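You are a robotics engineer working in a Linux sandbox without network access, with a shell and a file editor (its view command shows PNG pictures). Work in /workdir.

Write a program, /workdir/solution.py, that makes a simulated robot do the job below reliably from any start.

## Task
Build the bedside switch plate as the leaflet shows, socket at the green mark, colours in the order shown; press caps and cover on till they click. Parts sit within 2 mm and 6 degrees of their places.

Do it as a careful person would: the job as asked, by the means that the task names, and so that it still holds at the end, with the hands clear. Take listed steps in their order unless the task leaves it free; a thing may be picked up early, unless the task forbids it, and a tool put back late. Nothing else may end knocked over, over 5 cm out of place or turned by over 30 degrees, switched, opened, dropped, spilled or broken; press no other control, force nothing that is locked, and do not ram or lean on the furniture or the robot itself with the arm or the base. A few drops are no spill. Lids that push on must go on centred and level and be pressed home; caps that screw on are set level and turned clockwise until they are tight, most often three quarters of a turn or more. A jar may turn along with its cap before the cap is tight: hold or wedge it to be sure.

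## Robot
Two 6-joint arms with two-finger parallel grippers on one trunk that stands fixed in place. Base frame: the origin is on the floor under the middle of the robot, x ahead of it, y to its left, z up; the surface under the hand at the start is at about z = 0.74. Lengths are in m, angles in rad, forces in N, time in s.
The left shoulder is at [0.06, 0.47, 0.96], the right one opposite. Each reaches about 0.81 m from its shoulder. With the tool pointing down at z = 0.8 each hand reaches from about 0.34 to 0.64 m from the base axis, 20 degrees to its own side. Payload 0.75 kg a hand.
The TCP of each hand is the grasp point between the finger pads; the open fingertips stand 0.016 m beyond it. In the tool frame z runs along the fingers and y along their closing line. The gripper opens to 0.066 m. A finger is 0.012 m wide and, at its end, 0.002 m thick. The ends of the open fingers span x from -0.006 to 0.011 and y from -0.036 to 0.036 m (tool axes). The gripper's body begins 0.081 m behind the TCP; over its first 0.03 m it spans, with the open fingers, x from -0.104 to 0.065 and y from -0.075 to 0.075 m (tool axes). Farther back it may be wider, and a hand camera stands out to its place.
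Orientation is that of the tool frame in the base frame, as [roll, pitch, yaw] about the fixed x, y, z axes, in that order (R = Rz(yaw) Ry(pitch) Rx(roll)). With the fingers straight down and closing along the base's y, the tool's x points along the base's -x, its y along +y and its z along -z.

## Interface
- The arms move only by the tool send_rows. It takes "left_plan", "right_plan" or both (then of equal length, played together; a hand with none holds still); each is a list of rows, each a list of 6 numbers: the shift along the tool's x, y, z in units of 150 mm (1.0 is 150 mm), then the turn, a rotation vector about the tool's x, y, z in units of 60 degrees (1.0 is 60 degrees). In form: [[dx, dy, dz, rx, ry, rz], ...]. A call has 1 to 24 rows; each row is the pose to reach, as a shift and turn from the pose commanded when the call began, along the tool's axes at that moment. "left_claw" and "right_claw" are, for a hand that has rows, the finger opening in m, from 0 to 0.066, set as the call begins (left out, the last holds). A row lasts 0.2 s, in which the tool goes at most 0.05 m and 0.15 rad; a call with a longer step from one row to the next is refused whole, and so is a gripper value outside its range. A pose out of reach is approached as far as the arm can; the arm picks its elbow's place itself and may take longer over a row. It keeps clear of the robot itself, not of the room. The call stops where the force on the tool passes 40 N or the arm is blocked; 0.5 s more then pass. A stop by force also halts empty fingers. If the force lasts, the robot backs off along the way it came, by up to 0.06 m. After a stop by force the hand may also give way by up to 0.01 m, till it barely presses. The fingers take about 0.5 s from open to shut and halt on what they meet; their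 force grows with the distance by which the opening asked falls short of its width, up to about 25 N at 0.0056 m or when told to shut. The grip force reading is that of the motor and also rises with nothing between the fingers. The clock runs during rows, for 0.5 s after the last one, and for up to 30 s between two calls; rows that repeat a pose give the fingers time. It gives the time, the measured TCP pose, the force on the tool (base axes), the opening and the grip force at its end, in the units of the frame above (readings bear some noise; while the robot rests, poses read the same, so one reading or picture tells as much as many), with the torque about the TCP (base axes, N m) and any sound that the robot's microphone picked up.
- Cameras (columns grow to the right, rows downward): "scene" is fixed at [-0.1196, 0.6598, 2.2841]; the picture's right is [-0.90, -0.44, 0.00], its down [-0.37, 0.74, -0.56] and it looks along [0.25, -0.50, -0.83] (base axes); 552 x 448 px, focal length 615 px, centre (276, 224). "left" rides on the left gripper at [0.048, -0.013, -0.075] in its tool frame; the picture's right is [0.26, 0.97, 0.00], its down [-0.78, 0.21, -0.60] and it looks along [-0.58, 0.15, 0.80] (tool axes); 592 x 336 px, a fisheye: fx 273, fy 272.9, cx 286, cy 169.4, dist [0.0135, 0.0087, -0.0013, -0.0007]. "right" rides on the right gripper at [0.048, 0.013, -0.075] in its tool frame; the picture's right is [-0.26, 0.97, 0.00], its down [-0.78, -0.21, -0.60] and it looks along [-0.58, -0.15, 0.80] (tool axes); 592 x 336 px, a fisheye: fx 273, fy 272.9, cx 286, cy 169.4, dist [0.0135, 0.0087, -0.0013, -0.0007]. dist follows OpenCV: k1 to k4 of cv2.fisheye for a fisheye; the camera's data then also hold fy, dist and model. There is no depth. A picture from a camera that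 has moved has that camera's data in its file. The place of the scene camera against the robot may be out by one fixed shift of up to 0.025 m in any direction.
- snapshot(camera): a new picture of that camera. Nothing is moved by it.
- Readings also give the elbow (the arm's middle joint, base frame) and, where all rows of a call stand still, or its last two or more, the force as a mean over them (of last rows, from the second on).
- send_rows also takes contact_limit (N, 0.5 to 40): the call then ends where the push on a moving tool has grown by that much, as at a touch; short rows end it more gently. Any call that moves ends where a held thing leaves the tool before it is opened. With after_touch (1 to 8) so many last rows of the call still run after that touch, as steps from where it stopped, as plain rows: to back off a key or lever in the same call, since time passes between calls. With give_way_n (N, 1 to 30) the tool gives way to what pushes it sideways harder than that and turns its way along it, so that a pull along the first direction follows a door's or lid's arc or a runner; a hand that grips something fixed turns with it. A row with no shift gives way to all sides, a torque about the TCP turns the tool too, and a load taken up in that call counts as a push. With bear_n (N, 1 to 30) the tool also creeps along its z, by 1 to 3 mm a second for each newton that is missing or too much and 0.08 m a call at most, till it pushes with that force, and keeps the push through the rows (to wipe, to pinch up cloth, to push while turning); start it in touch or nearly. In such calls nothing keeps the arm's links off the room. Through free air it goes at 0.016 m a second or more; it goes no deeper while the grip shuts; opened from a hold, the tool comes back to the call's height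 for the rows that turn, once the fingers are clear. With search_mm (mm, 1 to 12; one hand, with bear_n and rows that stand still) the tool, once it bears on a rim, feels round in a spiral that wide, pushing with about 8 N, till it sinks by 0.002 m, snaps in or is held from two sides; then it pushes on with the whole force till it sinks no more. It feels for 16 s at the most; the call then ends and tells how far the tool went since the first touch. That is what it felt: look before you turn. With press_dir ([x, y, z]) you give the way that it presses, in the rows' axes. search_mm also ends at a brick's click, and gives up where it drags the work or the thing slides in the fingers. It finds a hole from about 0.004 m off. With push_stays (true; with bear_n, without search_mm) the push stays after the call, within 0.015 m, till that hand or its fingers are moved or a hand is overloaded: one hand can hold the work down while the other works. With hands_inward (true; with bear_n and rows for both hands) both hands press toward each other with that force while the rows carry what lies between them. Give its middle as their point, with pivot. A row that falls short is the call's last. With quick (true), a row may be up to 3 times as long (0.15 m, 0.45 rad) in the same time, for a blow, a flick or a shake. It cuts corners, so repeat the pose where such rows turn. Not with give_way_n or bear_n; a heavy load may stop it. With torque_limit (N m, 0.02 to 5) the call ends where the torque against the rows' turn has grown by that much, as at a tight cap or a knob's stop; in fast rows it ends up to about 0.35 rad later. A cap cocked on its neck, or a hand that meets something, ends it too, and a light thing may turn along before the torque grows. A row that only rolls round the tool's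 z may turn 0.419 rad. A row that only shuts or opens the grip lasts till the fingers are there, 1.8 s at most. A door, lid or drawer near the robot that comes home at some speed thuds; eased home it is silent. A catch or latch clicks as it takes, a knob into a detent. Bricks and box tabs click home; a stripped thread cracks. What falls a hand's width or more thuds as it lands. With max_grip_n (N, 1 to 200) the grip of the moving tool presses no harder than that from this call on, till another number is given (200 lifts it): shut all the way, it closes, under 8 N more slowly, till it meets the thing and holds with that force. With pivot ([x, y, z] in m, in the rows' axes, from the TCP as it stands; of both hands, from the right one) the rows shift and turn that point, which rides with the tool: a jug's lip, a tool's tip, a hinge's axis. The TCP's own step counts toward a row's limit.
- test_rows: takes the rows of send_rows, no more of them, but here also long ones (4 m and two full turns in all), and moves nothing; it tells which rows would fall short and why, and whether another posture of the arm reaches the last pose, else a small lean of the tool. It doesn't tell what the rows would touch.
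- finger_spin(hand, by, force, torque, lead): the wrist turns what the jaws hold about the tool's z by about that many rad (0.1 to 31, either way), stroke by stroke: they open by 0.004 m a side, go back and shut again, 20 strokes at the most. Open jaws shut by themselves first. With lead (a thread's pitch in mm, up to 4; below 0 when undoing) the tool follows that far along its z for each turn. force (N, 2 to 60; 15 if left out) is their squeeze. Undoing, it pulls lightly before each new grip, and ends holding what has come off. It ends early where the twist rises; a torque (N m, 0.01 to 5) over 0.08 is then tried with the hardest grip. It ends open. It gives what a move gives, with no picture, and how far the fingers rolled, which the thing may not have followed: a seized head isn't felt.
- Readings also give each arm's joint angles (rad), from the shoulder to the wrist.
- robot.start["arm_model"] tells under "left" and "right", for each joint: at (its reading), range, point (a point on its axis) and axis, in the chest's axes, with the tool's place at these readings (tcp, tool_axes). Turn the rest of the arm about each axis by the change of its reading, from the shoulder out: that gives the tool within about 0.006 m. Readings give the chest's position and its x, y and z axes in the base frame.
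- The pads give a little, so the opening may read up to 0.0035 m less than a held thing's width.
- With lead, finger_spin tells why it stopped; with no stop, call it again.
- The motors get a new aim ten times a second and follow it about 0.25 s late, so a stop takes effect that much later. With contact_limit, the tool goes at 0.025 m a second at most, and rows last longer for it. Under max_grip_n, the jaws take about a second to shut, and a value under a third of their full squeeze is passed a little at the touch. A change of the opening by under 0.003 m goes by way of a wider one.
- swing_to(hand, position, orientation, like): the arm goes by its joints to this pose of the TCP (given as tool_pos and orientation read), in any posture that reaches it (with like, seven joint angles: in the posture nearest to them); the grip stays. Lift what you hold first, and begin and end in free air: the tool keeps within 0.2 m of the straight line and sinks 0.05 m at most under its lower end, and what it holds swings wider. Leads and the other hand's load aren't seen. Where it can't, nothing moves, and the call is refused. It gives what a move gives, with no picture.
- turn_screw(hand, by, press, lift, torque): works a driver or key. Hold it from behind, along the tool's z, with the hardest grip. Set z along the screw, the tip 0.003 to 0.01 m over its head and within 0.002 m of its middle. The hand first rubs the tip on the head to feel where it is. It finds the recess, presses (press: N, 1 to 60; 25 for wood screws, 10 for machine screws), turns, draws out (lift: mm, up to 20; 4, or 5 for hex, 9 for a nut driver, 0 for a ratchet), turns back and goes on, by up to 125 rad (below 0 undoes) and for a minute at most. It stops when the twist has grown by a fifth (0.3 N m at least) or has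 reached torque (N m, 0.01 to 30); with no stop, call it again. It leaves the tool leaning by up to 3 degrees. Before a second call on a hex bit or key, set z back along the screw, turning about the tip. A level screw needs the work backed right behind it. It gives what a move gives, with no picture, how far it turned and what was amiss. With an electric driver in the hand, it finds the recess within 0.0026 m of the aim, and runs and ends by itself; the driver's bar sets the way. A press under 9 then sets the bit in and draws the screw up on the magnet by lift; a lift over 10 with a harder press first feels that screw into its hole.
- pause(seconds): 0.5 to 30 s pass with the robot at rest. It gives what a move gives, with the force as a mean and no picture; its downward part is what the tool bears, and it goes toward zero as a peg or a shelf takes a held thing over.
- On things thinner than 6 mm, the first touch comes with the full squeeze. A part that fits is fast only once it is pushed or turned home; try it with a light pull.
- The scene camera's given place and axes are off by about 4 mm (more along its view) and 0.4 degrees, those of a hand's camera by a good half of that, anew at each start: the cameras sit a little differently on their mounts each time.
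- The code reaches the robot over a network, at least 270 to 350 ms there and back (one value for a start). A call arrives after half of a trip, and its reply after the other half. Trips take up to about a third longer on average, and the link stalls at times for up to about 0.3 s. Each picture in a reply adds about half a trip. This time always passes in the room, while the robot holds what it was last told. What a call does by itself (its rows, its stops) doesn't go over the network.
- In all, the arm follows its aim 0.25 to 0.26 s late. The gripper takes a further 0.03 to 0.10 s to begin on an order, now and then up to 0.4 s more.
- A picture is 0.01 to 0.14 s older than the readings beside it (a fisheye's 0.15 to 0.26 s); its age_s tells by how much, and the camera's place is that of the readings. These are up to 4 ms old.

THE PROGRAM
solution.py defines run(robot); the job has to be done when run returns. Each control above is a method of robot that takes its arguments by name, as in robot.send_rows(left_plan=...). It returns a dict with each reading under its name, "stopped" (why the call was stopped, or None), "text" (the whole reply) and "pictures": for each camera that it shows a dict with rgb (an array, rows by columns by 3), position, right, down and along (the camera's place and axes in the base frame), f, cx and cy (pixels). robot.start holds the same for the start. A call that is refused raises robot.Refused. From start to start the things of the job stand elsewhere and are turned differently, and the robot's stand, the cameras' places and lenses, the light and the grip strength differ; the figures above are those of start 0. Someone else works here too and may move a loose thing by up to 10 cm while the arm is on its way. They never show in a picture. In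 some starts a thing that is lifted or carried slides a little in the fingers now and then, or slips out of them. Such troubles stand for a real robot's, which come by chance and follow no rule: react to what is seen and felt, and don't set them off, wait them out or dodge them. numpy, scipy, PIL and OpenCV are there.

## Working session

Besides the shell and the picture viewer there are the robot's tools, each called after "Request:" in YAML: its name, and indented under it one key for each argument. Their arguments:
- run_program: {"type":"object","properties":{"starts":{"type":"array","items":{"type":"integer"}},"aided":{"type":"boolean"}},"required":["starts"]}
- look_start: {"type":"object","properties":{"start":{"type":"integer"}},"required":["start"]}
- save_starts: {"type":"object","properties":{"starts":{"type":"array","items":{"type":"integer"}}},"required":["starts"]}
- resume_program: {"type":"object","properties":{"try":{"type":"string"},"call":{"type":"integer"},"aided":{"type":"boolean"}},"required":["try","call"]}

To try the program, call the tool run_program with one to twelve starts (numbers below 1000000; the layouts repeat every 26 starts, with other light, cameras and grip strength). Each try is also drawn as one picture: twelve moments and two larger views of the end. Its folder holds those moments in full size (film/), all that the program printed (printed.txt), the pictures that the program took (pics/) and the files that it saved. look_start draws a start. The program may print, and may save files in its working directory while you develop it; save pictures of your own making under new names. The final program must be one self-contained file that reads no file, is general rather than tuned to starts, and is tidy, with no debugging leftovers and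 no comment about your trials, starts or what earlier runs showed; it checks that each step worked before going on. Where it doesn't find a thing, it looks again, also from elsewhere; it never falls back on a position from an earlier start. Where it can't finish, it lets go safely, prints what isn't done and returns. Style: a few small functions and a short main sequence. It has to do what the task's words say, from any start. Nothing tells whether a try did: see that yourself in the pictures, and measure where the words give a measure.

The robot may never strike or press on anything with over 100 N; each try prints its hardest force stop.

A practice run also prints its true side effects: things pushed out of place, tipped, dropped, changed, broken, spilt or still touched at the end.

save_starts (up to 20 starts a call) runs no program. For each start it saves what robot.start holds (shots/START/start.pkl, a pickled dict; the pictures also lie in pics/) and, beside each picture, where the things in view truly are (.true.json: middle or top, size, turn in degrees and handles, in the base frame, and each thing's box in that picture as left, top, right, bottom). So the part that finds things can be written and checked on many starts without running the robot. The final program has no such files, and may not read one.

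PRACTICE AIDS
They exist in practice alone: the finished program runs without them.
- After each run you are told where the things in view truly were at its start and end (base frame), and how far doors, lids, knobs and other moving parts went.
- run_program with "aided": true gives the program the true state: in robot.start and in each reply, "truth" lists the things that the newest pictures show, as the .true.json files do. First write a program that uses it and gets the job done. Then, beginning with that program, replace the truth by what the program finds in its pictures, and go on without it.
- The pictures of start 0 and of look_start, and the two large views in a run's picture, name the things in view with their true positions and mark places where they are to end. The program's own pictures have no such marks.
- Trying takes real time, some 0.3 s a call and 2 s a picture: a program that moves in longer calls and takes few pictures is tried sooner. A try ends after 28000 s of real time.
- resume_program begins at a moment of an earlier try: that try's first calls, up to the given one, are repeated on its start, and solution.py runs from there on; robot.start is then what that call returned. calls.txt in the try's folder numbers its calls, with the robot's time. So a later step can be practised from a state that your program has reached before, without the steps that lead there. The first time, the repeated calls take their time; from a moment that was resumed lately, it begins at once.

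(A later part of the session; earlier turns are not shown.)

```bash
cd /workdir && ls && ls dev runs | head -80 && wc -l dev/p*.py
```

```text
__pycache__
dev
pics
runs
shots
solution.py
start0
tmp
dev:
_r.py
build.sh
bundle.py
data.py
dbg.py
e1.py
e2.py
e3.py
e4.py
e5.py
ed.py
hooks.py
kin.py
lib0.py
m1.py
m2.py
m3.py
m4.py
m5.py
mkres.py
p1_base.py
p2_shapes.py
p3_view.py
p4_arm.py
p5_find.py
p6_job.py
rec.py
replay.py
vis0.py

runs:
002_start1
003_start0
004_start0
004_start1
005_start0
005_start26
005_start52
006_start0
006_start26
007_start0
008_start0
008_start1
008_start2
008_start3
008_start4
008_start5
008_start6
008_start7
008_start8
008_start9
009_start10
009_start11
009_start12
009_start14
009_start16
010_start1
010_start2
011_start0
011_start3
012_start0
012_start14
012_start3
012_start9
013_start0
013_start1
013_start10
013_start2
013_start4
013_start5
013_start6
013_start7
013_start8
013_start9
014_start36
014_start37
014_start38
014_start39
014_start40
  100 dev/p1_base.py
  200 dev/p2_shapes.py
  181 dev/p3_view.py
  221 dev/p4_arm.py
  102 dev/p5_find.py
  523 dev/p6_job.py
 1327 total
```

```bash
cd /workdir && cat dev/p6_job.py
```

```text
# ---------------------------------------------------------------- the job

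WORK_HALF_WIDTH = 0.42   # the hands keep within this of the box, along the row
AWAY = -np.pi / 2        # the grip's yaw at which the hand's camera looks away from the robot
SLIDES = [((0.25, 0.2, 0.4), 0.2),   # how far a part may have moved in the fingers (mm, degrees)
          ((0.7, 0.3, 2.5), 0.3), ((2, 0.5, 3), (1, 5, 1))]
STANDING_HOLDS = np.arange(-11, 13) * 15 * DEG, range(0, 70, 5)   # yaws, and leans in degrees
LYING_HOLDS = QUARTERS, [side * lean for side in (-1, 1) for lean in (35, 45, 55, 70, 88, 110, 135)]


class Bench:
    """The two arms, the box and what is known of the parts."""

    def __init__(self, robot):
        self.left, self.right = Arm(robot, "left"), Arm(robot, "right")
        self.parts, self.box = leaflet(), None
        self.fixed = []                          # shapes and poses of what stands in the way
        self.busy = None                         # the arm that moved last
        self.troubles = Trouble, robot.Refused

    def clicks(self):
        return self.left.clicks + self.right.clicks

    def landmarks(self):
        frame = self.parts[0]
        return [(BOX, self.box)] + [(FRAME, frame.pose)] * frame.seated

    def things(self, but=None):
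        return [(part.shape, part.pose) for part in self.parts if part.pose is not None and part is not but]

    def room(self, points, but=None):
        """How far the points keep from all things and from the work area's ends."""
        ends = WORK_HALF_WIDTH - np.abs(apply(inv(self.box), points)[..., 0]).max(-1)
        return clearance(points, self.things(but) + self.fixed), ends

    def can_be(self, part, frame):
        """Whether the part can be at this pose; only a fallen plate lies over other things."""
        return part.may_lean or self.room(apply(raised(frame, 4), part.shape.points * (0.7, 0.7, 0)), part)[0] > 0

    def look(self, arm):
        if arm.load:
            arm.load.pose = arm.tool @ arm.held
        frame = self.parts[0]
        return arm.look(self.landmarks(), self.things(but=frame if frame.seated else None))

    def detour(self, arm, target, points, height, depth):
        """A way with the hand's points above a height, and across no farther back than depth (mm)."""
        ends = [arm.drawn_in(raised(at, max(0, height - (apply(at, points)[:, 2].min() - TABLE_Z) / MM)))
                for at in (arm.tool, target)]
        beyond = [apply(inv(self.box), at[:3, 3])[1] - depth * MM for at in ends]
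        corners = ends[:1] + [pose(-by * self.box[:3, 1]) @ at for at, by in zip(ends, beyond) if by > 0] + ends[1:]
        legs = [arm.route(start, end) for start, end in zip(corners, corners[1:])]
        return sum(legs, []) if all(legs) else []

    def travel(self, arm, target, opening=None):
        """Go to a pose over all that stands between, and round the leaflet."""
        self.busy, points, enough = arm, hand_points(max(opening or 0, arm.opening / MM)), 0.012
        if arm.load:
            points = np.vstack([points, apply(arm.held, arm.load.shape.points)])
            enough += 0.2 * arm.load.shape.half.max()
        best, most = None, -np.inf
        for height, depth in product(range(45, 130, 7), (1000, 50, 0)):
            way = self.detour(arm, target, points, height, depth)
            swept = [apply(at, points) for a, b in zip(way, way[1:]) for at in between(a, b, 0.008, 0.1)]
            room = self.room(np.vstack(swept), arm.load)[0] if way else -np.inf
            if room > most + MM:
                best, most = way, room
            if most > enough:
                break
        if best is None:
            raise Trouble(f"the {arm.side} arm finds no way")
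        arm.move(*best, target, opening=opening, step=0.03 if arm.load else 0.04)

    def park(self, arm):
        place = (-410, -240, 170) if arm is self.left else (210, -110, 120)
        target = self.box @ grip(*place, AWAY if arm is self.left else -0.5)
        if norm(gap(arm.tool, target)[:3]) > 0.03:
            self.travel(arm, target, 66)

    def make_way(self, arm, place):
        """Park the other arm if it is near a place that this one goes to."""
        other = self.left if arm is self.right else self.right
        if other is self.left or norm(gap(other.tool, place)[:2]) < 0.4:
            self.park(other)


def calibrate(bench):
    """Find the box, which sets the frame for all else, and adjust both arms to it."""
    left, right = bench.left, bench.right
    left.anchor()
    right.anchor()
    left.move(grip(280, 180, 960, np.pi), step=0.04)
    seen, view = find_box(right, [grip(x, y, 970, np.pi) for x, y in ((432, -190), (400, -160), (480, -240), (380, -280))])
    level = about(right.tool[:3, 3] + (0, 0, 0.2), np.r_[0, 0, 0, np.cross(seen[:3, 2], (0, 0, 1))]) @ seen
    bench.box = pose((*level[:2, 3], TABLE_Z), (0, 0, yaw_of(level)))
    right.calibrate(view, bench.landmarks(), seen=seen)
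    right.calibrate(view, bench.landmarks())
    views = [view]
    for station in (grip(-150, -110, 165, AWAY), grip(0, -60, 120, AWAY), grip(190, -100, 165, AWAY), grip(90, 0, 110)):
        right.move(right.drawn_in(bench.box @ station), step=0.04)
        views.append(bench.look(right))
    bench.fixed = [(BOX, bench.box), (TRUNK, np.eye(4))] + find_sheet(views, bench.box)
    bench.park(right)
    seen, view = find_box(left, [grip(x, y, 950, 150 * DEG, lean * DEG)
                                 for x, y, lean in ((395, -40, 20), (385, -70, 30), (440, -30, 30))])
    left.calibrate(view, bench.landmarks(), seen=seen)
    left.calibrate(view, bench.landmarks())
    left.move(grip(400, 40, 860, 110 * DEG, 10 * DEG), step=0.04)
    bench.look(left)


def survey(bench, arm, parts, columns=(220, 310), rows=(-260, -180, -100, -20, 55)):
    """Look over an arm's side of the table and note where these parts stand."""
    side, views = -1 if arm is bench.left else 1, []
    for x, y in [(x, y) for row, y in enumerate(rows) for x in columns[::(-1) ** row]]:
        stations = [bench.box @ grip(side * x, y, 165, AWAY, lean * DEG) for lean in range(15 * (y > 0), 50, 5)]
        station = next((at for at in stations if arm.slack(at) > 0.15), None)
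        if station is not None and bench.room(apply(station, hand_points(66)))[0] > 0.012:
            bench.make_way(arm, station)
            bench.travel(arm, station, 66)
            views.append(bench.look(arm))
    found = [(score + 0.1 * (part.shape.half[0] > 0.02) - 0.15 * times_near(at, part.mistaken), at, name)
             for name, part in {part.name: part for part in parts}.items() for score, at in sightings(views, part)]
    for _, at, name in sorted(found, key=lambda sighting: -sighting[0]):
        part = next((part for part in parts if part.name == name and part.pose is None), None)
        if part and bench.can_be(part, at):
            part.pose = at
            if part.stand is None:
                part.stand = at
                bench.fixed += [(bar, at @ under) for bar, under in REST * part.plate]


def search(bench, part):
    """Look for a part round where it was lost, then on its own side of the table, then all over."""
    arms = (bench.right, bench.left) if part.clicks else (bench.left, bench.right)
    rounds = [(arm, grid) for grid in ((), ((110, 265), (-280, -215, -150, -85, -20, 45))) for arm in arms]
    if part.lost is not None:
        x, y, _ = apply(inv(bench.box), part.lost[:3, 3]) / MM
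        rounds.insert(0, (bench.right, ((x - 50, x + 50), (y - 100, y - 40))))
    for arm, grid in rounds:
        survey(bench, arm, [part], *grid)
        if part.pose is not None:
            return
    raise Trouble("it is nowhere to be seen")


def askew(yaw):
    """How far closing fingers turn a part that they meet at this yaw."""
    return (yaw + np.pi / 4) % (np.pi / 2) - np.pi / 4


def hold_on(part, yaw, lean):
    """The tool's pose on a part, and the width between the fingers.

    For the farthest reaches the fingers move toward a standing part's near end, and lean no more.
    """
    (x, y, _), size = part.pinch.mean(1), np.ptp(part.pinch[:2], axis=1)
    heading, share = np.array([np.cos(yaw), np.sin(yaw)]), 0
    if upright(part.pose):
        lean, share = min(lean, 55 * DEG), max(0, lean / DEG - 45) / 20
    short = share * (np.ptp(size * np.abs(heading)) / 2 - 2) - 7 * np.sin(lean)
    tool = shift(*short * heading) @ grip(x, y, part.pinch[2, 0] + 4.8 * abs(np.sin(lean)), yaw, lean)
    return tool, size[::-1] @ np.abs(heading)


def approach_points(width):
    """Points of the hand on its way to a grip of this width, in the axes of that grip."""
    return np.vstack([hand_points(width + 9), apply(shift(z=-20), hand_points(width + 9)), apply(shift(z=-55), hand_points(66))])


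def best_hold(bench, part, arms, yaws, leans, goal, squeeze=np.inf):
    """The cost, arm, hold and width that take the part to a goal most upright and with most room.

    Holds that have been tried count as worse. Left out are those that lack more
    room than squeeze and those that would jam on two corners.
    """
    options, diagonal = [], norm(np.ptp(part.pinch[:2], axis=1))
    for yaw, lean in product(yaws, np.array(leans) * DEG):
        hold, width = hold_on(part, yaw, lean)
        ends = part.pose @ hold, goal @ spin(-askew(yaw)) @ hold
        points = np.vstack([apply(ends[0], approach_points(width)), apply(ends[1], hand_points(width + 9))])
        things, sides = bench.room(points[points[:, 2] > TABLE_Z + 0.08 * part.plate], part)
        cost = abs(lean) + 4 * max(0, lean - 40 * DEG) + 0.1 * abs(yaw) + 2 * abs(np.sin(2 * yaw))
        cost += 60 * max(0, 0.008 - things) + 20 * max(0, -sides) + 0.4 * times_near(ends[0], part.tried)
        if width < 0.93 * diagonal and min(things, sides / 5) > -squeeze and points[:, 2].min() > TABLE_Z - 0.008:
            options += [(cost, arm, hold, width, ends) for arm in arms]
    plans = []
    for cost, arm, hold, width, ends in sorted(options, key=lambda option: option[0]):
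        if all(cost < plan[0] for plan in plans):
            slack = arm.slack(*(near for at in ends for near in (at, raised(at, 45), at @ shift(z=-55))))
            if slack > 0.08:
                plans.append((cost + 1.5 * max(0, 0.5 - slack), arm, hold, width))
    return min(plans, key=lambda plan: plan[0], default=None)


def locate(bench, arm, part, spread):
    """Refine a loose part's pose from close by, and make sure that it is that part."""
    def fit(at, wide):
        sag = doubt((0, 0, wide), (1, 1, 0)) * (1 - arm.tool[2, 2] ** 2) ** 2
        return view.fit(part.shape, at, part.doubt(at, wide, wide) + sag, bench.things(but=part), starts=150)

    def oddness(at):
        return 0.04 * abs(at[:2, 0] @ bench.box[:2, 1]) + 0.06 * (at[:2, 0] @ expected[:2, 0] < -0.3)

    view, expected = bench.look(arm), part.pose
    frame, match = fit(expected, spread)
    if spread > 2 and on_table(expected):
        fits = [fit(at, spread) for at in view.candidates(part.shape, pose((0, 0, expected[2, 3] - TABLE_Z)), 8)
                if norm(gap(at, expected)[:3]) < 2 * part.shape.half.max() and bench.can_be(part, at)]
        frame, _ = max(fits + [(frame, match)], key=lambda fit: fit[1] - norm(gap(expected, fit[0]) * (2, 2, 0, 0, 0, 0.1)))
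        fits = [fit(frame @ spin(turn), 1.5) for turn in QUARTERS]
        frame, match = max(fits, key=lambda fit: fit[1] - oddness(fit[0]))
    part.pose = frame
    if match < 0.42 or likeness(view, part, frame, bench.things(but=part)) < 0.2:
        part.lose(expected)
    if part.pose is None or not times_near(frame, [expected]):
        part.mistaken += (expected,)
        raise Trouble("it is not where it was seen")


def track(bench, arm):
    """See how the part lies in the hand now; tells whether it was seen there."""
    if arm.opening < 4 * MM:
        raise Trouble("it slipped out of the fingers")
    view, shape = bench.look(arm), arm.load.shape
    expected = arm.tool @ arm.held
    view.claim(bench.landmarks(), [(shape, expected)])
    fits = [view.fit(shape, expected, doubt(*slide, arm.tool), centre=(arm.tool @ TIPS)[:3, 3]) for slide in SLIDES]
    frame, match = max(fits, key=lambda fit: fit[1] - norm(gap(expected, fit[0]).reshape(2, 3), axis=1) @ (14, 1))
    if match > 0.35:
        arm.held = inv(arm.tool) @ frame
    return match > 0.35


def reach_for(bench, part, arm, hold, width):
    """Bring the open fingers round the part, looking at it twice on the way."""
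    bench.make_way(arm, part.pose)
    bench.travel(arm, part.pose @ hold @ shift(z=-55), 66)
    part.tried += (part.pose @ hold,)
    roomy = not part.plate and bench.room(apply(part.pose @ hold, hand_points(width + 18)), part)[0] > 0.006
    for back, spread in ((20, 5), (0, 1.5)):
        locate(bench, arm, part, spread)
        target = part.pose @ hold @ shift(z=-back)
        arm.move(target, opening=min(66, width + (18 if roomy else 9)), step=0.012, free=back > 0)
        if gap(target, arm.tool)[2] > (11 if back else 7) * MM:
            raise Trouble("the hand is blocked")


def pick(bench, part, arm, hold, width):
    reach_for(bench, part, arm, hold, width)
    arm.fingers(0)
    turn = askew(yaw_of(hold))
    if not -7 < arm.opening / MM - hold_on(part, yaw_of(hold) - turn, 0)[1] < 1.5:
        raise Trouble("the fingers did not close on it")
    arm.load = part
    arm.held = nudged(inv(hold), gap(inv(hold), inv(arm.tool) @ part.pose) * (1, 0, 1, 0, 1, 0)) @ spin(turn)
    if on_table(part.pose):
        part.stand = part.pose
    arm.move(raised(arm.tool, 12), step=0.012)
    if not track(bench, arm):
        raise Trouble("it is not seen in the hand")


def let_go(arm):
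    """Take the strain off the held part, open the fingers a little and rise."""
    arm.move(arm.tool, free=False)
    arm.load.pose, arm.load = arm.tool @ arm.held, None
    arm.fingers(min(66, arm.opening / MM + 9))
    arm.move(raised(arm.tool, 12), raised(arm.tool, 12) @ shift(z=-20), step=0.012)


def set_down(bench, arm, spot):
    part = arm.load
    bench.travel(arm, arm.drawn_in(raised(spot @ inv(arm.held), 12)))
    track(bench, arm)
    down = arm.drawn_in(raised(spot @ inv(arm.held), -5))
    arm.move(raised(down, 12), down, step=0.004, free=False)
    let_go(arm)
    part.pose = raised(down @ arm.held, 5)


def free_spot(bench, part, hold, width, lie, arm, reach, lanes):
    """A pose near the part with room for it and the hand, within an arm's reach and off the lanes."""
    x, y = np.meshgrid(np.arange(-340, 340, 8), np.arange(-190, 120, 8))
    spots, lie = apply(bench.box, np.c_[x.ravel(), y.ravel(), np.zeros(x.size)] * MM), spin(yaw_of(bench.box)) @ lie
    footprint = spots[:, None] + apply(lie, part.shape.points[::3]) * (1, 1, 0) - (0, 0, 0.02)
    hand = spots[:, None] + apply(lie @ hold, hand_points(width))
    room = np.min([bench.room(footprint, part)[0], bench.room(hand, part)[0], clearance(footprint, lanes)], axis=0)
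    stretch = norm((spots - arm.chain.pivots[1])[:, :2], axis=1)
    cost = norm(spots - part.pose[:3, 3], axis=1) + 20 * (0.022 - room).clip(0) + 20 * (stretch - reach).clip(0)
    return pose(spots[cost.argmin()]) @ lie


def stopovers(bench, part, aside):
    """How a part may be put down next: the detour's cost, its pose from the spot, and an arm with its reach.

    A standing part goes toward the right hand. A fallen one is stood up, or
    else laid down with its top toward the robot.
    """
    left, right = bench.left, bench.right
    if upright(part.pose):
        zones = [(0, right, 0.47), (0.2, left, 0.5)] if aside else [(0, right, 0.555)]
        zones += [(1, left, 0.58), (1.3, left, 0.65), (1.6, right, 0.65)]
        return [(detour, np.eye(4), arm, reach) for detour, arm, reach in zones]
    lies = [spin(eighths * np.pi / 4) @ rest for rest in part.rests() for eighths in range(8)]
    return [(0 if upright(lie) else 1.5, lie, arm, 0.55) for lie in lies for arm in (left, right)
            if upright(lie) or lie[1, 2] < -0.5]


def plan_shift(bench, part, lanes=()):
    """The spot, arm, hold and width for a part's next move on the table."""
    yaws, leans = STANDING_HOLDS if upright(part.pose) else LYING_HOLDS
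    options = []
    for detour, *goal in stopovers(bench, part, bool(lanes)):
        plan = 0, None, *hold_on(part, 0, 0)
        for _ in range(2):
            if plan and all(detour < option[0] for option in options):
                spot = free_spot(bench, part, *plan[2:], *goal, lanes)
                plan = best_hold(bench, part, (bench.left, bench.right), yaws, leans, spot)
                if plan:
                    options.append((plan[0] + detour + 3 * times_near(spot, [part.pose]), spot, *plan[1:]))
    if not options:
        part.mistaken += (part.pose,)
        part.lose(part.pose)
        raise Trouble(f"no hand reaches the {part.name}")
    return min(options, key=lambda option: option[0])[1:]


def bring_near(bench, part, lanes=()):
    """Move a part toward the right hand, and before it the loose parts that stand in the hand's lane."""
    spot, arm, hold, width = plan_shift(bench, part, lanes)
    points = apply(part.pose @ hold, approach_points(width))
    in_the_way = [other for other in bench.parts if not (lanes or other is part or other.pose is None or other.plate)
                  and on_table(other.pose) and clearance(points, [(other.shape, other.pose)]) < MM]
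    for other in in_the_way:
        bring_near(bench, other, [(LANE, pose(part.pose[:3, 3]) @ spin(yaw_of(part.pose @ hold)))])
    if in_the_way:
        spot, arm, hold, width = plan_shift(bench, part)
    pick(bench, part, arm, hold, width)
    set_down(bench, arm, spot)


def fetch(bench, part):
    """Get the part into the right hand."""
    if part.pose is None:
        search(bench, part)
    movable, mouth = not part.plate, bench.box @ part.seat @ part.entry
    for squeeze in (0.002, 0.01, np.inf):
        plan = best_hold(bench, part, [bench.right], [AWAY if part.shape is FRAME else 0],
                         range(-24, 13, 4) if movable else [0], mouth, squeeze if movable else np.inf)
        if plan:
            return pick(bench, part, *plan[1:])
        bring_near(bench, part)
    raise Trouble("the right hand does not reach it")


def insert(bench, part):
    """Lower the held part onto what it fits, trying again where it stands on a rim."""
    arm, seat, clicks = bench.right, bench.box @ part.seat, bench.clicks()
    bench.travel(arm, arm.drawn_in(raised(seat @ part.entry @ inv(arm.held), 30 if part.plate else 24)))
    track(bench, arm)
    for attempt in range(10):
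        aside = 0.4 * np.sqrt(max(0, attempt - 1))
        mouth = seat @ shift(aside * np.cos(2.4 * attempt), aside * np.sin(2.4 * attempt)) @ part.entry
        for height in (12, 4):
            arm.move(raised(mouth @ inv(arm.held), height), step=0.004)
            track(bench, arm)
        arm.move(raised(mouth @ inv(arm.held), -6.5), step=0.003, free=False)
        if bench.clicks() > clicks or gap(mouth, arm.tool @ arm.held)[2] < -2.9 * MM:
            if any(part.stroke):
                arm.move(shift(*seat[:3, :3] @ part.stroke) @ arm.tool, step=0.004, free=False)
            return
    raise Trouble("it does not go in")


def inspect(bench, part):
    """Look how a part that has been let go over its place lies; tells whether it is there."""
    arm, seat = bench.right, bench.box @ part.seat
    part.pose = seat
    station = grip(0, -45, 70, AWAY) if part.plate else grip(15, 0, part.shape.height / MM + 40, 0, 6 * DEG)
    bench.travel(arm, arm.drawn_in(seat @ station), 66)
    view = bench.look(arm)
    caps = [(other.shape, other.pose) for other in bench.parts if other.clicks and other.seated and part.plate]
    if caps:
        below = [(part.shape, raised(seat, -1))]
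        view.camera = inv(about(seat[:3, 3], view.align(caps, seat[:3, 3], doubt(1.5, 0.3), below)[0])) @ view.camera
        view.claim(caps, below)
    fits = [view.fit(part.shape, seat, doubt((3, 3, 1), (0.3, 0.2, 1), seat), caps)]
    fits += [view.fit(part.shape, seat @ shift(6 * x, 7 * y, 8) @ pose(turn=(-0.23 * y, 0.05 * x, 0)),
                      doubt((wide, wide, 2), (wide, 0.5 if part.plate else 3, 1), seat), caps)
             for x, y, wide in product((-1, 0, 1), (-1, 0, 1), (2, 5))]
    part.pose, match = max(fits, key=lambda fit: fit[1])
    return match > 0.5 and likeness(view, part, part.pose) > 0.2


def nudge(bench, cover, beyond=0.0):
    """Push the cover by its low edge to the middle, or so far beyond, for the opposite rail to drop off the caps."""
    arm, seat, half = bench.right, bench.box @ cover.seat, cover.shape.half
    lie = inv(seat) @ cover.pose
    low = lie[:2, 3] + lie[:2, 2] * half
    side = np.sign(low) * (np.abs(low) == np.abs(low).max())
    places = [side * (half / MM + out) for out in (20 + np.abs(lie[:2, 3]) / MM, 6 - beyond)]
    ways = [[seat @ grip(x, y, 3, 0, lean * DEG) for x, y in places] for lean in range(0, 35, 5)]
    start, end = max(ways, key=lambda way: min(0.3, arm.slack(*way)))
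    bench.travel(arm, arm.drawn_in(raised(start, 35)), 0)
    bench.look(arm)
    arm.move(start, step=0.012)
    arm.move(end, step=0.003, free=False)
    arm.move(start, arm.drawn_in(raised(start, 35)), step=0.012)


def settle(bench, part):
    """Whether a part that has been let go lies in its place; the cover is helped there."""
    for attempt in range(7):
        if not inspect(bench, part):
            break
        if np.abs(apply(part.pose - bench.box @ part.seat, part.shape.points)).max() < 5.5 * MM:
            return True
        if part.shape is not COVER:
            break
        nudge(bench, part, 0.7 * attempt)
    part.lose(bench.box @ part.seat)
    return False


def press(bench, part, depth):
    """Press on a part with the fingertips, the cover on its rails; tells whether its top is at its height."""
    arm, opening = bench.right, 62 if part.plate else 14
    tops = [bench.box @ part.seat @ grip(0, 0, part.shape.height / MM, 0, lean * DEG) for lean in (0, 6, 12)]
    top = max(tops, key=lambda at: min(0.45, arm.slack(at)))
    bench.travel(arm, raised(top, 22), opening)
    arm.move(raised(top, -depth), step=0.004, free=False)
    level = -1.5 < gap(top, arm.tool)[2] / MM < 5.5
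    arm.move(raised(top, 24), step=0.012, opening=opening + 4)
    return level


def press_home(bench, part):
    """Press the part down, then harder, and what has come loose too, till a click has been heard for each."""
    clicking = [other for other in bench.parts if other.clicks and (other.seated or other is part)]
    before = bench.clicks()
    if not press(bench, part, 9):
        raise Trouble("it does not go down")
    if part.shape is COVER and bench.clicks() == before:
        nudge(bench, part)
    for depth, other in product((13, 17), reversed(clicking)):
        if bench.clicks() < len(clicking):
            press(bench, other, depth)
    if bench.clicks() < len(clicking):
        raise Trouble("it does not click")


def fit_part(bench, part):
    over_place = part.pose is None and part.lost is not None and norm(gap(part.lost, bench.box @ part.seat)[:2]) < 0.04
    if not (over_place and settle(bench, part)):
        fetch(bench, part)
        insert(bench, part)
        let_go(bench.right)
        if part.plate and not settle(bench, part):
            raise Trouble("it does not lie in its place")
    if part.shape is not FRAME:
        press_home(bench, part)
    part.pose, part.seated = bench.box @ part.seat, True


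def recover(bench):
    """Get the busy arm free and its hand empty; what it holds goes back where it stood, unless it is caught."""
    arm = bench.busy
    try:
        arm.fingers(0 if arm.load else min(66, arm.opening / MM + 9))
        if arm.load and arm.opening < 4 * MM:
            arm.load.lose(arm.tool @ arm.held)
            arm.load = None
        arm.move(arm.drawn_in(raised(arm.tool, 35 * (arm.tool[2, 3] < TABLE_Z + 0.13))), step=0.012, free=False)
        arm.anchor()
        if arm.load:
            set_down(bench, arm, arm.load.stand)
    finally:
        arm.load = None
        for part in bench.parts:
            if not (part.seated or part.pose is None or on_table(part.pose)):
                part.lose(part.pose)


def persist(bench, step, *arguments):
    """Do a step, starting it afresh a few times where it goes wrong."""
    for attempt in range(10):
        try:
            if attempt:
                recover(bench)
            return step(bench, *arguments)
        except bench.troubles as trouble:
            last = trouble
    raise last


def withdraw(bench):
    """Empty the hands and take them away from the work."""
    if bench.busy.load:
        recover(bench)
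    for arm in (bench.busy, bench.left, bench.right):
        bench.park(arm)
    bench.right.move(raised(bench.right.tool, 70))


def run(robot):
    bench = Bench(robot)
    try:
        calibrate(bench)
        persist(bench, survey, bench.left, [part for part in bench.parts if not part.clicks])
        persist(bench, survey, bench.right, [part for part in bench.parts if part.clicks])
        for part in bench.parts:
            persist(bench, fit_part, part)
    except bench.troubles as trouble:
        print(f"Not fitted: {', '.join(part.name for part in bench.parts if not part.seated)} ({trouble}).")
    try:
        if bench.busy:
            persist(bench, withdraw)
    except bench.troubles as trouble:
        print(f"The hands are not clear ({trouble}).")
```

```bash
cd /workdir && cat dev/p1_base.py dev/p2_shapes.py dev/p5_find.py
```

```text
"""Builds the bedside switch plate: grid frame, modules, caps and cover.

Every thing is a wire model that is fitted to the edges in the hand cameras'
pictures. The back box is the landmark on which both arms calibrate themselves.
The right hand assembles; the left one brings it the modules it cannot reach.
"""
from dataclasses import dataclass
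from functools import cached_property
from itertools import product

import cv2
import numpy as np
from scipy.spatial.transform import Rotation

MM, DEG = 1e-3, np.pi / 180
TABLE_Z = 0.74
QUARTERS = np.arange(-1, 3) * np.pi / 2
inv, norm = np.linalg.inv, np.linalg.norm


class Trouble(Exception):
    """A step did not work out."""


# ---------------------------------------------------------------- poses (4 x 4)

def pose(position=(0, 0, 0), turn=(0, 0, 0)):
    result = np.eye(4)
    result[:3, :3] = Rotation.from_rotvec(turn).as_matrix()
    result[:3, 3] = position
    return result


def placed(position, axes):
    return pose(position, Rotation.from_matrix(np.transpose(axes)).as_rotvec())


def shift(x=0.0, y=0.0, z=0.0):
    """A translation given in millimetres."""
    return pose(np.array([x, y, z]) * MM)


def raised(frame, millimetres):
    return shift(z=millimetres) @ frame


def upright(frame):
    return frame[2, 2] > 0.5


def on_table(frame):
    return frame[2, 3] < TABLE_Z + 0.02 and upright(frame)


def spin(angle):
    return pose(turn=(0, 0, angle))


def yaw_of(frame):
    return np.arctan2(frame[1, 0], frame[0, 0])


def apply(frame, points):
    return points @ frame[:3, :3].T + frame[:3, 3]


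def gap(start, end):
    """Shift and rotation vector, in base axes, that lead from one pose to another."""
    turn = Rotation.from_matrix(end[:3, :3] @ start[:3, :3].T).as_rotvec()
    return np.r_[end[:3, 3] - start[:3, 3], turn]


def times_near(frame, others):
    """How many of the other poses are much the same as this one."""
    return sum(norm(gap(frame, other) / np.repeat([0.018, 20 * DEG], 3)) < 1 for other in others)


def about(centre, twist):
    """The motion that turns about a point and then shifts."""
    return pose(centre + twist[:3], twist[3:]) @ pose(-centre)


def nudged(frame, twist):
    return about(frame[:3, 3], twist) @ frame


def between(start, end, step, turn_step):
    """Poses on the straight way to end, no farther apart than the given steps."""
    twist = gap(start, end)
    count = int(max(norm(twist[:3]) / step, norm(twist[3:]) / turn_step)) + 1
    return [nudged(start, twist * i / count) for i in range(1, count + 1)]


def doubt(millimetres, degrees, axes=np.eye(4)):
    """Covariance of a pose, from its standard deviations along the given axes."""
    turn = np.kron(np.eye(2), axes[:3, :3])
    spread = np.r_[np.ones(3) * millimetres * MM, np.ones(3) * degrees * DEG]
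    return turn @ np.diag(spread ** 2) @ turn.T


# ---------------------------------------------------------------- the parts
# Sizes are in mm. A part's origin is the middle of its underside; x runs along
# the row of modules, away from the socket, and y away from the green mark.

def block(half_x, half_y, bottom, top, x=0.0, y=0.0):
    return np.array([[x - half_x, x + half_x], [y - half_y, y + half_y], [bottom, top]])


def loop(corners):
    return list(zip(corners, np.roll(corners, -1, axis=0)))


def outline(solid, level=1):
    """The edges round a block's top (level 1) or underside (level 0)."""
    x, y, z = solid
    return loop([(x[i], y[j], z[level]) for i, j in ((0, 0), (1, 0), (1, 1), (0, 1))])


def wire(solid):
    low, high = outline(solid, 0), outline(solid, 1)
    return low + high + [(a[0], b[0]) for a, b in zip(low, high)]


def ring(x, y, z, radius):
    return loop([(x + 1.08 * radius * np.cos(a), y + 1.08 * radius * np.sin(a), z)
                 for a in np.arange(8) * np.pi / 4])


class Shape:
    """Blocks that hide what lies behind them, and points along the edges that show."""

    def __init__(self, solids, lines, step=2.0):
        self.solids = np.array(solids).reshape(-1, 3, 2) * MM
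        points, tangents = [], []
        for a, b in np.array(lines, float):
            count = max(1, round(norm(b - a) / step))
            points += [a + (b - a) * (i + 0.5) / count for i in range(count)]
            tangents += [(b - a) / norm(b - a)] * count
        self.points, self.tangents = np.array(points) * MM, np.array(tangents)
        self.half = self.solids[:, :2, 1].max(0, initial=0)
        self.height = self.solids[:, 2, 1].max(initial=0)

    def tipped(self, roll, pitch):
        """Its pose from the ground under its middle, when it has tipped over by these degrees."""
        frame = pose(turn=(roll * DEG, pitch * DEG, 0)) @ pose((0, 0, -self.height / 2))
        return raised(frame, -apply(frame, self.points)[:, 2].min() / MM)


PITCH = 22.2
BOX_TOP, FRAME_TOP, FLANGE_FOOT, FLANGE_TOP, CAP_TOP, REST_TOP = 52.0, 5.0, 24.5, 26.5, 12.0, 12.0
PRINT_TOP = CAP_TOP + 0.25
DRIFT = 0.8   # a part comes down this much farther from the robot than it is aimed
GREEN_MARK = block(23.8, 7, 12, 14, -67.5, -53.6)


def box_shape():
    body, board = block(113.9, 39.1, 12, BOX_TOP), block(136, 62.1, 0, 12)
    lines = wire(body) + outline(board) + outline(GREEN_MARK) + outline(block(94.9, 36.3, 0, BOX_TOP))
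    for x in (-126, 126):
        lines += ring(x, -52.1, 13.4, 4.1) + ring(x, 52.1, 13.4, 4.1)
    return Shape([body, board], lines, 3.0)


def frame_shape():
    plate = block(115, 40, 0, FRAME_TOP)
    lines = outline(plate) + ring(-104, 0, FRAME_TOP, 2.5) + ring(104, 0, FRAME_TOP, 2.5)
    ribs = np.array([-4, -2, -1, 0, 1, 2, 3, 4]) * PITCH
    for a, b in zip(ribs, ribs[1:]):
        lines += outline(block((b - a) / 2 - 0.9, 20.5, 0, FRAME_TOP, (a + b) / 2))
    return Shape([plate], lines, 3.0)


def module_shape(extra):
    body = block(9.6 + extra, 19.8, 0.8, FLANGE_FOOT)
    flange = block(10.9 + extra, 22.05, FLANGE_FOOT, FLANGE_TOP)
    boss = block(6.9 + extra, 14.85, FLANGE_TOP, 34.2)
    return Shape([body, flange, boss], wire(body) + outline(flange) + wire(boss))


def cap_shape(extra, marks):
    body = block(10.4 + extra, 21.8, 0, CAP_TOP)
    return Shape([body], wire(body) + marks)


def cover_shape():
    solids = [solid for side in (-1, 1) for solid in (
        block(119, 10.4, 4, 10, 0, 34.2 * side), block(119, 9, 0, 10, 0, 35 * side), block(13.5, 44, 4, 10, 105.5 * side))]
    lower = outline(block(89.9, 23.9, 0, 0))[::2] + outline(block(90.9, 23.5, 0, 4))[1::2]
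    return Shape(solids, outline(block(119.5, 44.7, 0, 10)) + outline(block(89.9, 23.5, 0, 10)) + lower, 3.0)


def sheet_shape():
    """The leaflet with its panels and its picture from above, from the middle of its foot."""
    sheet = block(212, 152, -2, 0, 0, 152)
    lines = outline(sheet) + outline(block(70.5, 33.5, 0, 0, 130.5, 44)) + outline(block(62.5, 24, 0, 0, 130.5, 44))
    lines += [((-203, y, 0), (203, y, 0)) for y in (97, 186)] + [((51, 8, 0), (51, 97, 0))]
    lines += [((x, low, 0), (x, 275, 0)) for x, low in ((-203, 8), (-101.5, 8), (0, 97), (101.5, 97), (203, 97))]
    return Shape([sheet], lines, 6.0)


def finger_corners(opening, side):
    """Corners of a finger's outline as its camera sees it, in tool axes (mm)."""
    corners = np.array([(-22.4, 5.55, -40), (-2.05, -0.05, 16.6), (7.55, -0.05, 16.6),
                        (7.55, 2.6, 16.6), (15.05, 18, -20)])
    return (corners + (0, opening / MM / 2, 0)) * (1, side, 1)


def fingers_shape(opening):
    fingers = [finger_corners(opening, side) for side in (-1, 1)]
    return Shape([], [corners[i:i + 2] for corners in fingers for i in (0, 1, 3)], 1.0)


BOX, FRAME, COVER, SHEET = box_shape(), frame_shape(), cover_shape(), sheet_shape()
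TRUNK = Shape([block(135, 250, 0, 1500)], [])
LANE = Shape([block(135, 40, 0, 20)], [])   # what a hand that leans far needs of the table
SHEET_WITH_MARGIN = Shape([block(230, 170, -2, 18, 0, 152)], [])
REST = [(Shape([bar], wire(bar)), shift(x, 0, -REST_TOP))
        for x, bar in ((-94, block(6, 50, 0, REST_TOP)), (0, block(94, 6, 0, 4)), (94, block(6, 50, 0, REST_TOP)))]


@dataclass(eq=False)
class Part:
    name: str
    shape: Shape
    seat: np.ndarray          # its place, from the box
    entry: np.ndarray         # its pose, from its place, as it meets what it fits on
    stroke: tuple             # its last way in the fingers once it has entered (mm)
    pinch: np.ndarray         # the block that the fingers grip
    tint: tuple = (1, 1, 1)   # its hue beside the table's
    dark: bool = False
    symbol: tuple = ()        # spots (x, y) on its top that stand out from it
    clicks: bool = False
    pose: np.ndarray = None
    stand: np.ndarray = None  # where it last stood on the table
    lost: np.ndarray = None   # where it was before it slipped out of the hand or went missing
    seated: bool = False
    mistaken: tuple = ()      # poses at which it was sought in vain
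    tried: tuple = ()         # tool poses at which it was reached for

    @property
    def plate(self):
        return self.shape in (FRAME, COVER)

    @property
    def may_lean(self):
        return self.plate and self.lost is not None

    def rests(self):
        """The poses, from the table under it, in which it may be found."""
        if self.plate:
            return [shift(z=level) for level in ((3, 16, 32, BOX_TOP + 10) if self.may_lean else [REST_TOP])]
        may_lie = not (self.clicks or self.lost is None)
        return [np.eye(4)] + [self.shape.tipped(*by) for by in ((85, 0), (0, 87), (180, 0)) if may_lie]

    def doubt(self, frame, millimetres, degrees):
        """Covariance of a guess at its pose."""
        height, roll, pitch = (1.5 * millimetres, 2 * degrees, degrees) if self.may_lean else (0.7, 0.3, 0.3)
        return doubt((millimetres, millimetres, height), (roll, pitch, degrees), spin(yaw_of(frame)))

    def lose(self, frame):
        self.pose, self.lost = None, frame


def module(name, slot, wide=0, **looks):
    extra = wide * PITCH / 2
    return Part(name, module_shape(extra), shift(slot * PITCH, 0, BOX_TOP + FRAME_TOP - FLANGE_FOOT),
                shift(0, -DRIFT, FLANGE_FOOT), (0, 0, -5), block(10.9 + extra, 22.05, 13, FLANGE_TOP), **looks)


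def cap(name, slot, wide=0, rings=(), marks=(), **looks):
    extra, foot = wide * PITCH / 2, BOX_TOP + FRAME_TOP + FLANGE_TOP - FLANGE_FOOT
    marks = [*marks, *(line for x, y, radius in rings for line in ring(x, y, PRINT_TOP, radius))]
    return Part(name, cap_shape(extra, marks), shift(slot * PITCH, 0, foot),
                shift(0, -DRIFT, 8), (0, 0, 0), block(10.4 + extra, 21.8, 2, CAP_TOP), clicks=True, **looks)


def leaflet():
    """The parts in the order of the leaflet's steps."""
    black = dict(dark=True, symbol=((0, -4.6), (0, 4.6)), rings=((0, -4.6, 3), (0, 4.6, 3)))
    holes = [(x, y, radius + rim) for x, y, radius in ((0, 11.7, 3.4), (-10.6, -9.2, 2.3), (10.6, -9.2, 2.3))
             for rim in (0, 1.5)]
    blade = np.array([(0, 0, PRINT_TOP), (7.2, -3.1, PRINT_TOP), (7.2, 3.1, PRINT_TOP)])
    fan = [line for quarter in range(4) for line in loop(apply(spin(quarter * np.pi / 2), blade))]
    corner_first = shift(3.8, -23.7, 18) @ pose(turn=np.radians((20, 2.7, -0.5))) @ shift(y=23.9)
    return [
        Part("grid frame", FRAME, shift(z=BOX_TOP), shift(0.5, -DRIFT, 7), (0, 0, -7), block(PITCH + 0.9, 20, -5.5, FRAME_TOP)),
        module("socket module", -3, wide=1, dark=True),
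        *[module("switch module", slot - 1.5, tint=(1, 0.95, 0.77)) for slot in range(5)],
        module("lamp module", 3.5, tint=(1, 0.77, 0.1)),
        cap("socket face", -3, wide=1, dark=True, rings=holes),
        cap("red rocker", -1.5, tint=(1, 0.2, 0.1), rings=((0, 0, 4.3), (0, 0, 5.8))),
        cap("black rocker", -0.5, **black),
        cap("white rocker", 0.5, tint=(1, 0.98, 0.88), symbol=((0, 0),), rings=((0, 0, 2.3),)),
        cap("blue rocker", 1.5, tint=(0.14, 0.51, 1), marks=fan),
        cap("black rocker", 2.5, **black),
        cap("orange lens", 3.5, tint=(1, 0.51, 0.05)),
        Part("cover plate", COVER, shift(z=BOX_TOP + FRAME_TOP), corner_first, (-4, 6.2, 0),
             block(20, 10.6, -3, 10, 0, 34.1), dark=True, clicks=True),
    ]


# ---------------------------------------------------------------- finding things

def likeness(view, part, frame, blockers=()):
    """How much the hue, shade and symbol at a pose are the part's, from 0 to 1."""
    middle = np.array([0, 0, part.shape.height / 2])
    inside = view.colours(apply(frame, middle + 0.8 * (part.shape.points - middle)), blockers)
    if part.shape is FRAME or len(inside) < 20:
        return 1
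    least_glare = np.argsort(inside.min(1))[len(inside) // 6:len(inside) // 3]
    body = inside[least_glare].mean(0)
    shade = body.max()
    hue = np.abs(body / shade - part.tint).max() * min(1, shade / 0.4)
    faults = [hue / 0.42, (shade - 0.17) / 0.27] if part.dark else [hue / 0.29, (0.3 - shade) / 0.19]
    if part.symbol:
        spots = view.colours(apply(frame, np.array([(x * MM, y * MM, part.shape.height) for x, y in part.symbol])))
        faults += list(1 - np.abs(np.log(spots.sum(1) / body.sum())) / 0.8)
    return np.exp(-np.sum(np.clip(faults, 0, None) ** 4))


def judge(views, part, frame):
    """How much better the part matches at a place than beside it in the nearest views, and its pose."""
    points = apply(frame, part.shape.points)
    views = [view for view in views if view.shows(points).mean() > (0.5 if part.plate else 0.75)]
    views, scores = sorted(views, key=lambda view: norm(gap(view.camera, frame)[:3]))[:4], []
    narrow, wide = doubt((1.3, 1.3, 0.7), (0.3, 0.3, 1)), part.doubt(frame, 2.5, 4)
    for view in views[:2] * part.may_lean:
        frame, _ = max((view.fit(part.shape, frame @ pose(turn=(roll, 0, 0)), 2 * wide) for roll in (-0.3, 0, 0.3)),
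                       key=lambda fit: fit[1])
    for view in views:
        fitted, match = view.fit(part.shape, frame, narrow if scores else wide, starts=30)
        frame = frame if scores else fitted
        scores.append(match * likeness(view, part, fitted))
        if scores[0] < 0.1:
            break
    score = sum(scores) / max(1.5, len(scores) + 0.2)
    if score < 0.38:
        return 0, frame
    clutter = [view.fit(part.shape, shift(22 * np.cos(way), 22 * np.sin(way)) @ frame, narrow, starts=10)[1]
               for view in views[:2] for way in yaw_of(frame) + QUARTERS]
    return score - 0.7 * np.mean(clutter) - 0.05 * (not upright(frame)), frame


def sightings(views, part):
    """Where the views show a thing like the part: scores and poses."""
    guesses = []
    for view, rest in product(views, part.rests()):
        for guess in view.candidates(part.shape, rest, 4 if part.plate else 20):
            if not any(norm(gap(guess, other) * (1, 1, 1, 0, 0, 0.015)) < 0.004 for other in guesses):
                guesses.append(guess)
    return [found for found in (judge(views, part, guess) for guess in guesses) if found[0] > 0.19]


def clearance(points, things):
    """How far the points keep from the things, each taken as a block down to the table."""
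    least = np.full(points.shape[:-1], np.inf)
    for shape, frame in things:
        local = apply(inv(frame), points)
        beside = (np.abs(local[..., :2]) - shape.half).max(-1)
        least = np.minimum(least, np.maximum(beside, local[..., 2] - shape.height))
    return least.min(-1)


def box_in(view):
    """The pose that fits the back box with its green mark best, and how well."""
    best = None, 0
    for seen in view.candidates(BOX, np.eye(4), 4):
        for wide in (14, 5):
            fits = [view.fit(BOX, seen @ shift(x, y), doubt(0.7 * wide, 3), starts=150)
                    for x in (-wide, 0, wide) for y in (-wide, 0, wide)]
            seen, match = max(fits, key=lambda fit: fit[1] * (fit[0][2, 2] > np.cos(9 * DEG)))
        marks = view.colours(apply(seen, np.linspace(*GREEN_MARK.T, 9) * MM))
        if match > best[1] and any(green > 1.05 * max(red, blue) for red, green, blue in marks):
            best = seen, match
    return best


def find_box(arm, stations):
    """Where the arm sees the back box, and the view."""
    for station in stations:
        arm.move(station, step=0.04, opening=66)
        view = arm.look()
        seen, match = box_in(view)
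        if match > 0.65:
            return seen, view
    raise Trouble(f"the {arm.side} hand does not see the back box")


def find_sheet(views, box):
    """The leaflet that leans somewhere behind the box, as a list of obstacles."""
    best, most = [], 0.4
    for x in range(-160, 161, 16):
        guesses = [box @ shift(x, y) @ spin(yaw) @ pose(turn=(62 * DEG, 0, 0))
                   for y in range(90, 180, 17) for yaw in (-0.15, -0.05, 0.05, 0.15)]
        frame, _ = max((views[0].fit(SHEET, guess, doubt((7, 7, 0.5), (0.2, 0.4, 2.5)), [(BOX, box)])
                        for guess in guesses), key=lambda fit: fit[1])
        match = np.mean([view.fit(SHEET, frame, doubt((4, 4, 1), (0.2, 0.5, 1)), [(BOX, box)])[1] for view in views])
        if match > most:
            best, most = [(SHEET_WITH_MARGIN, frame)], match
    return best
```

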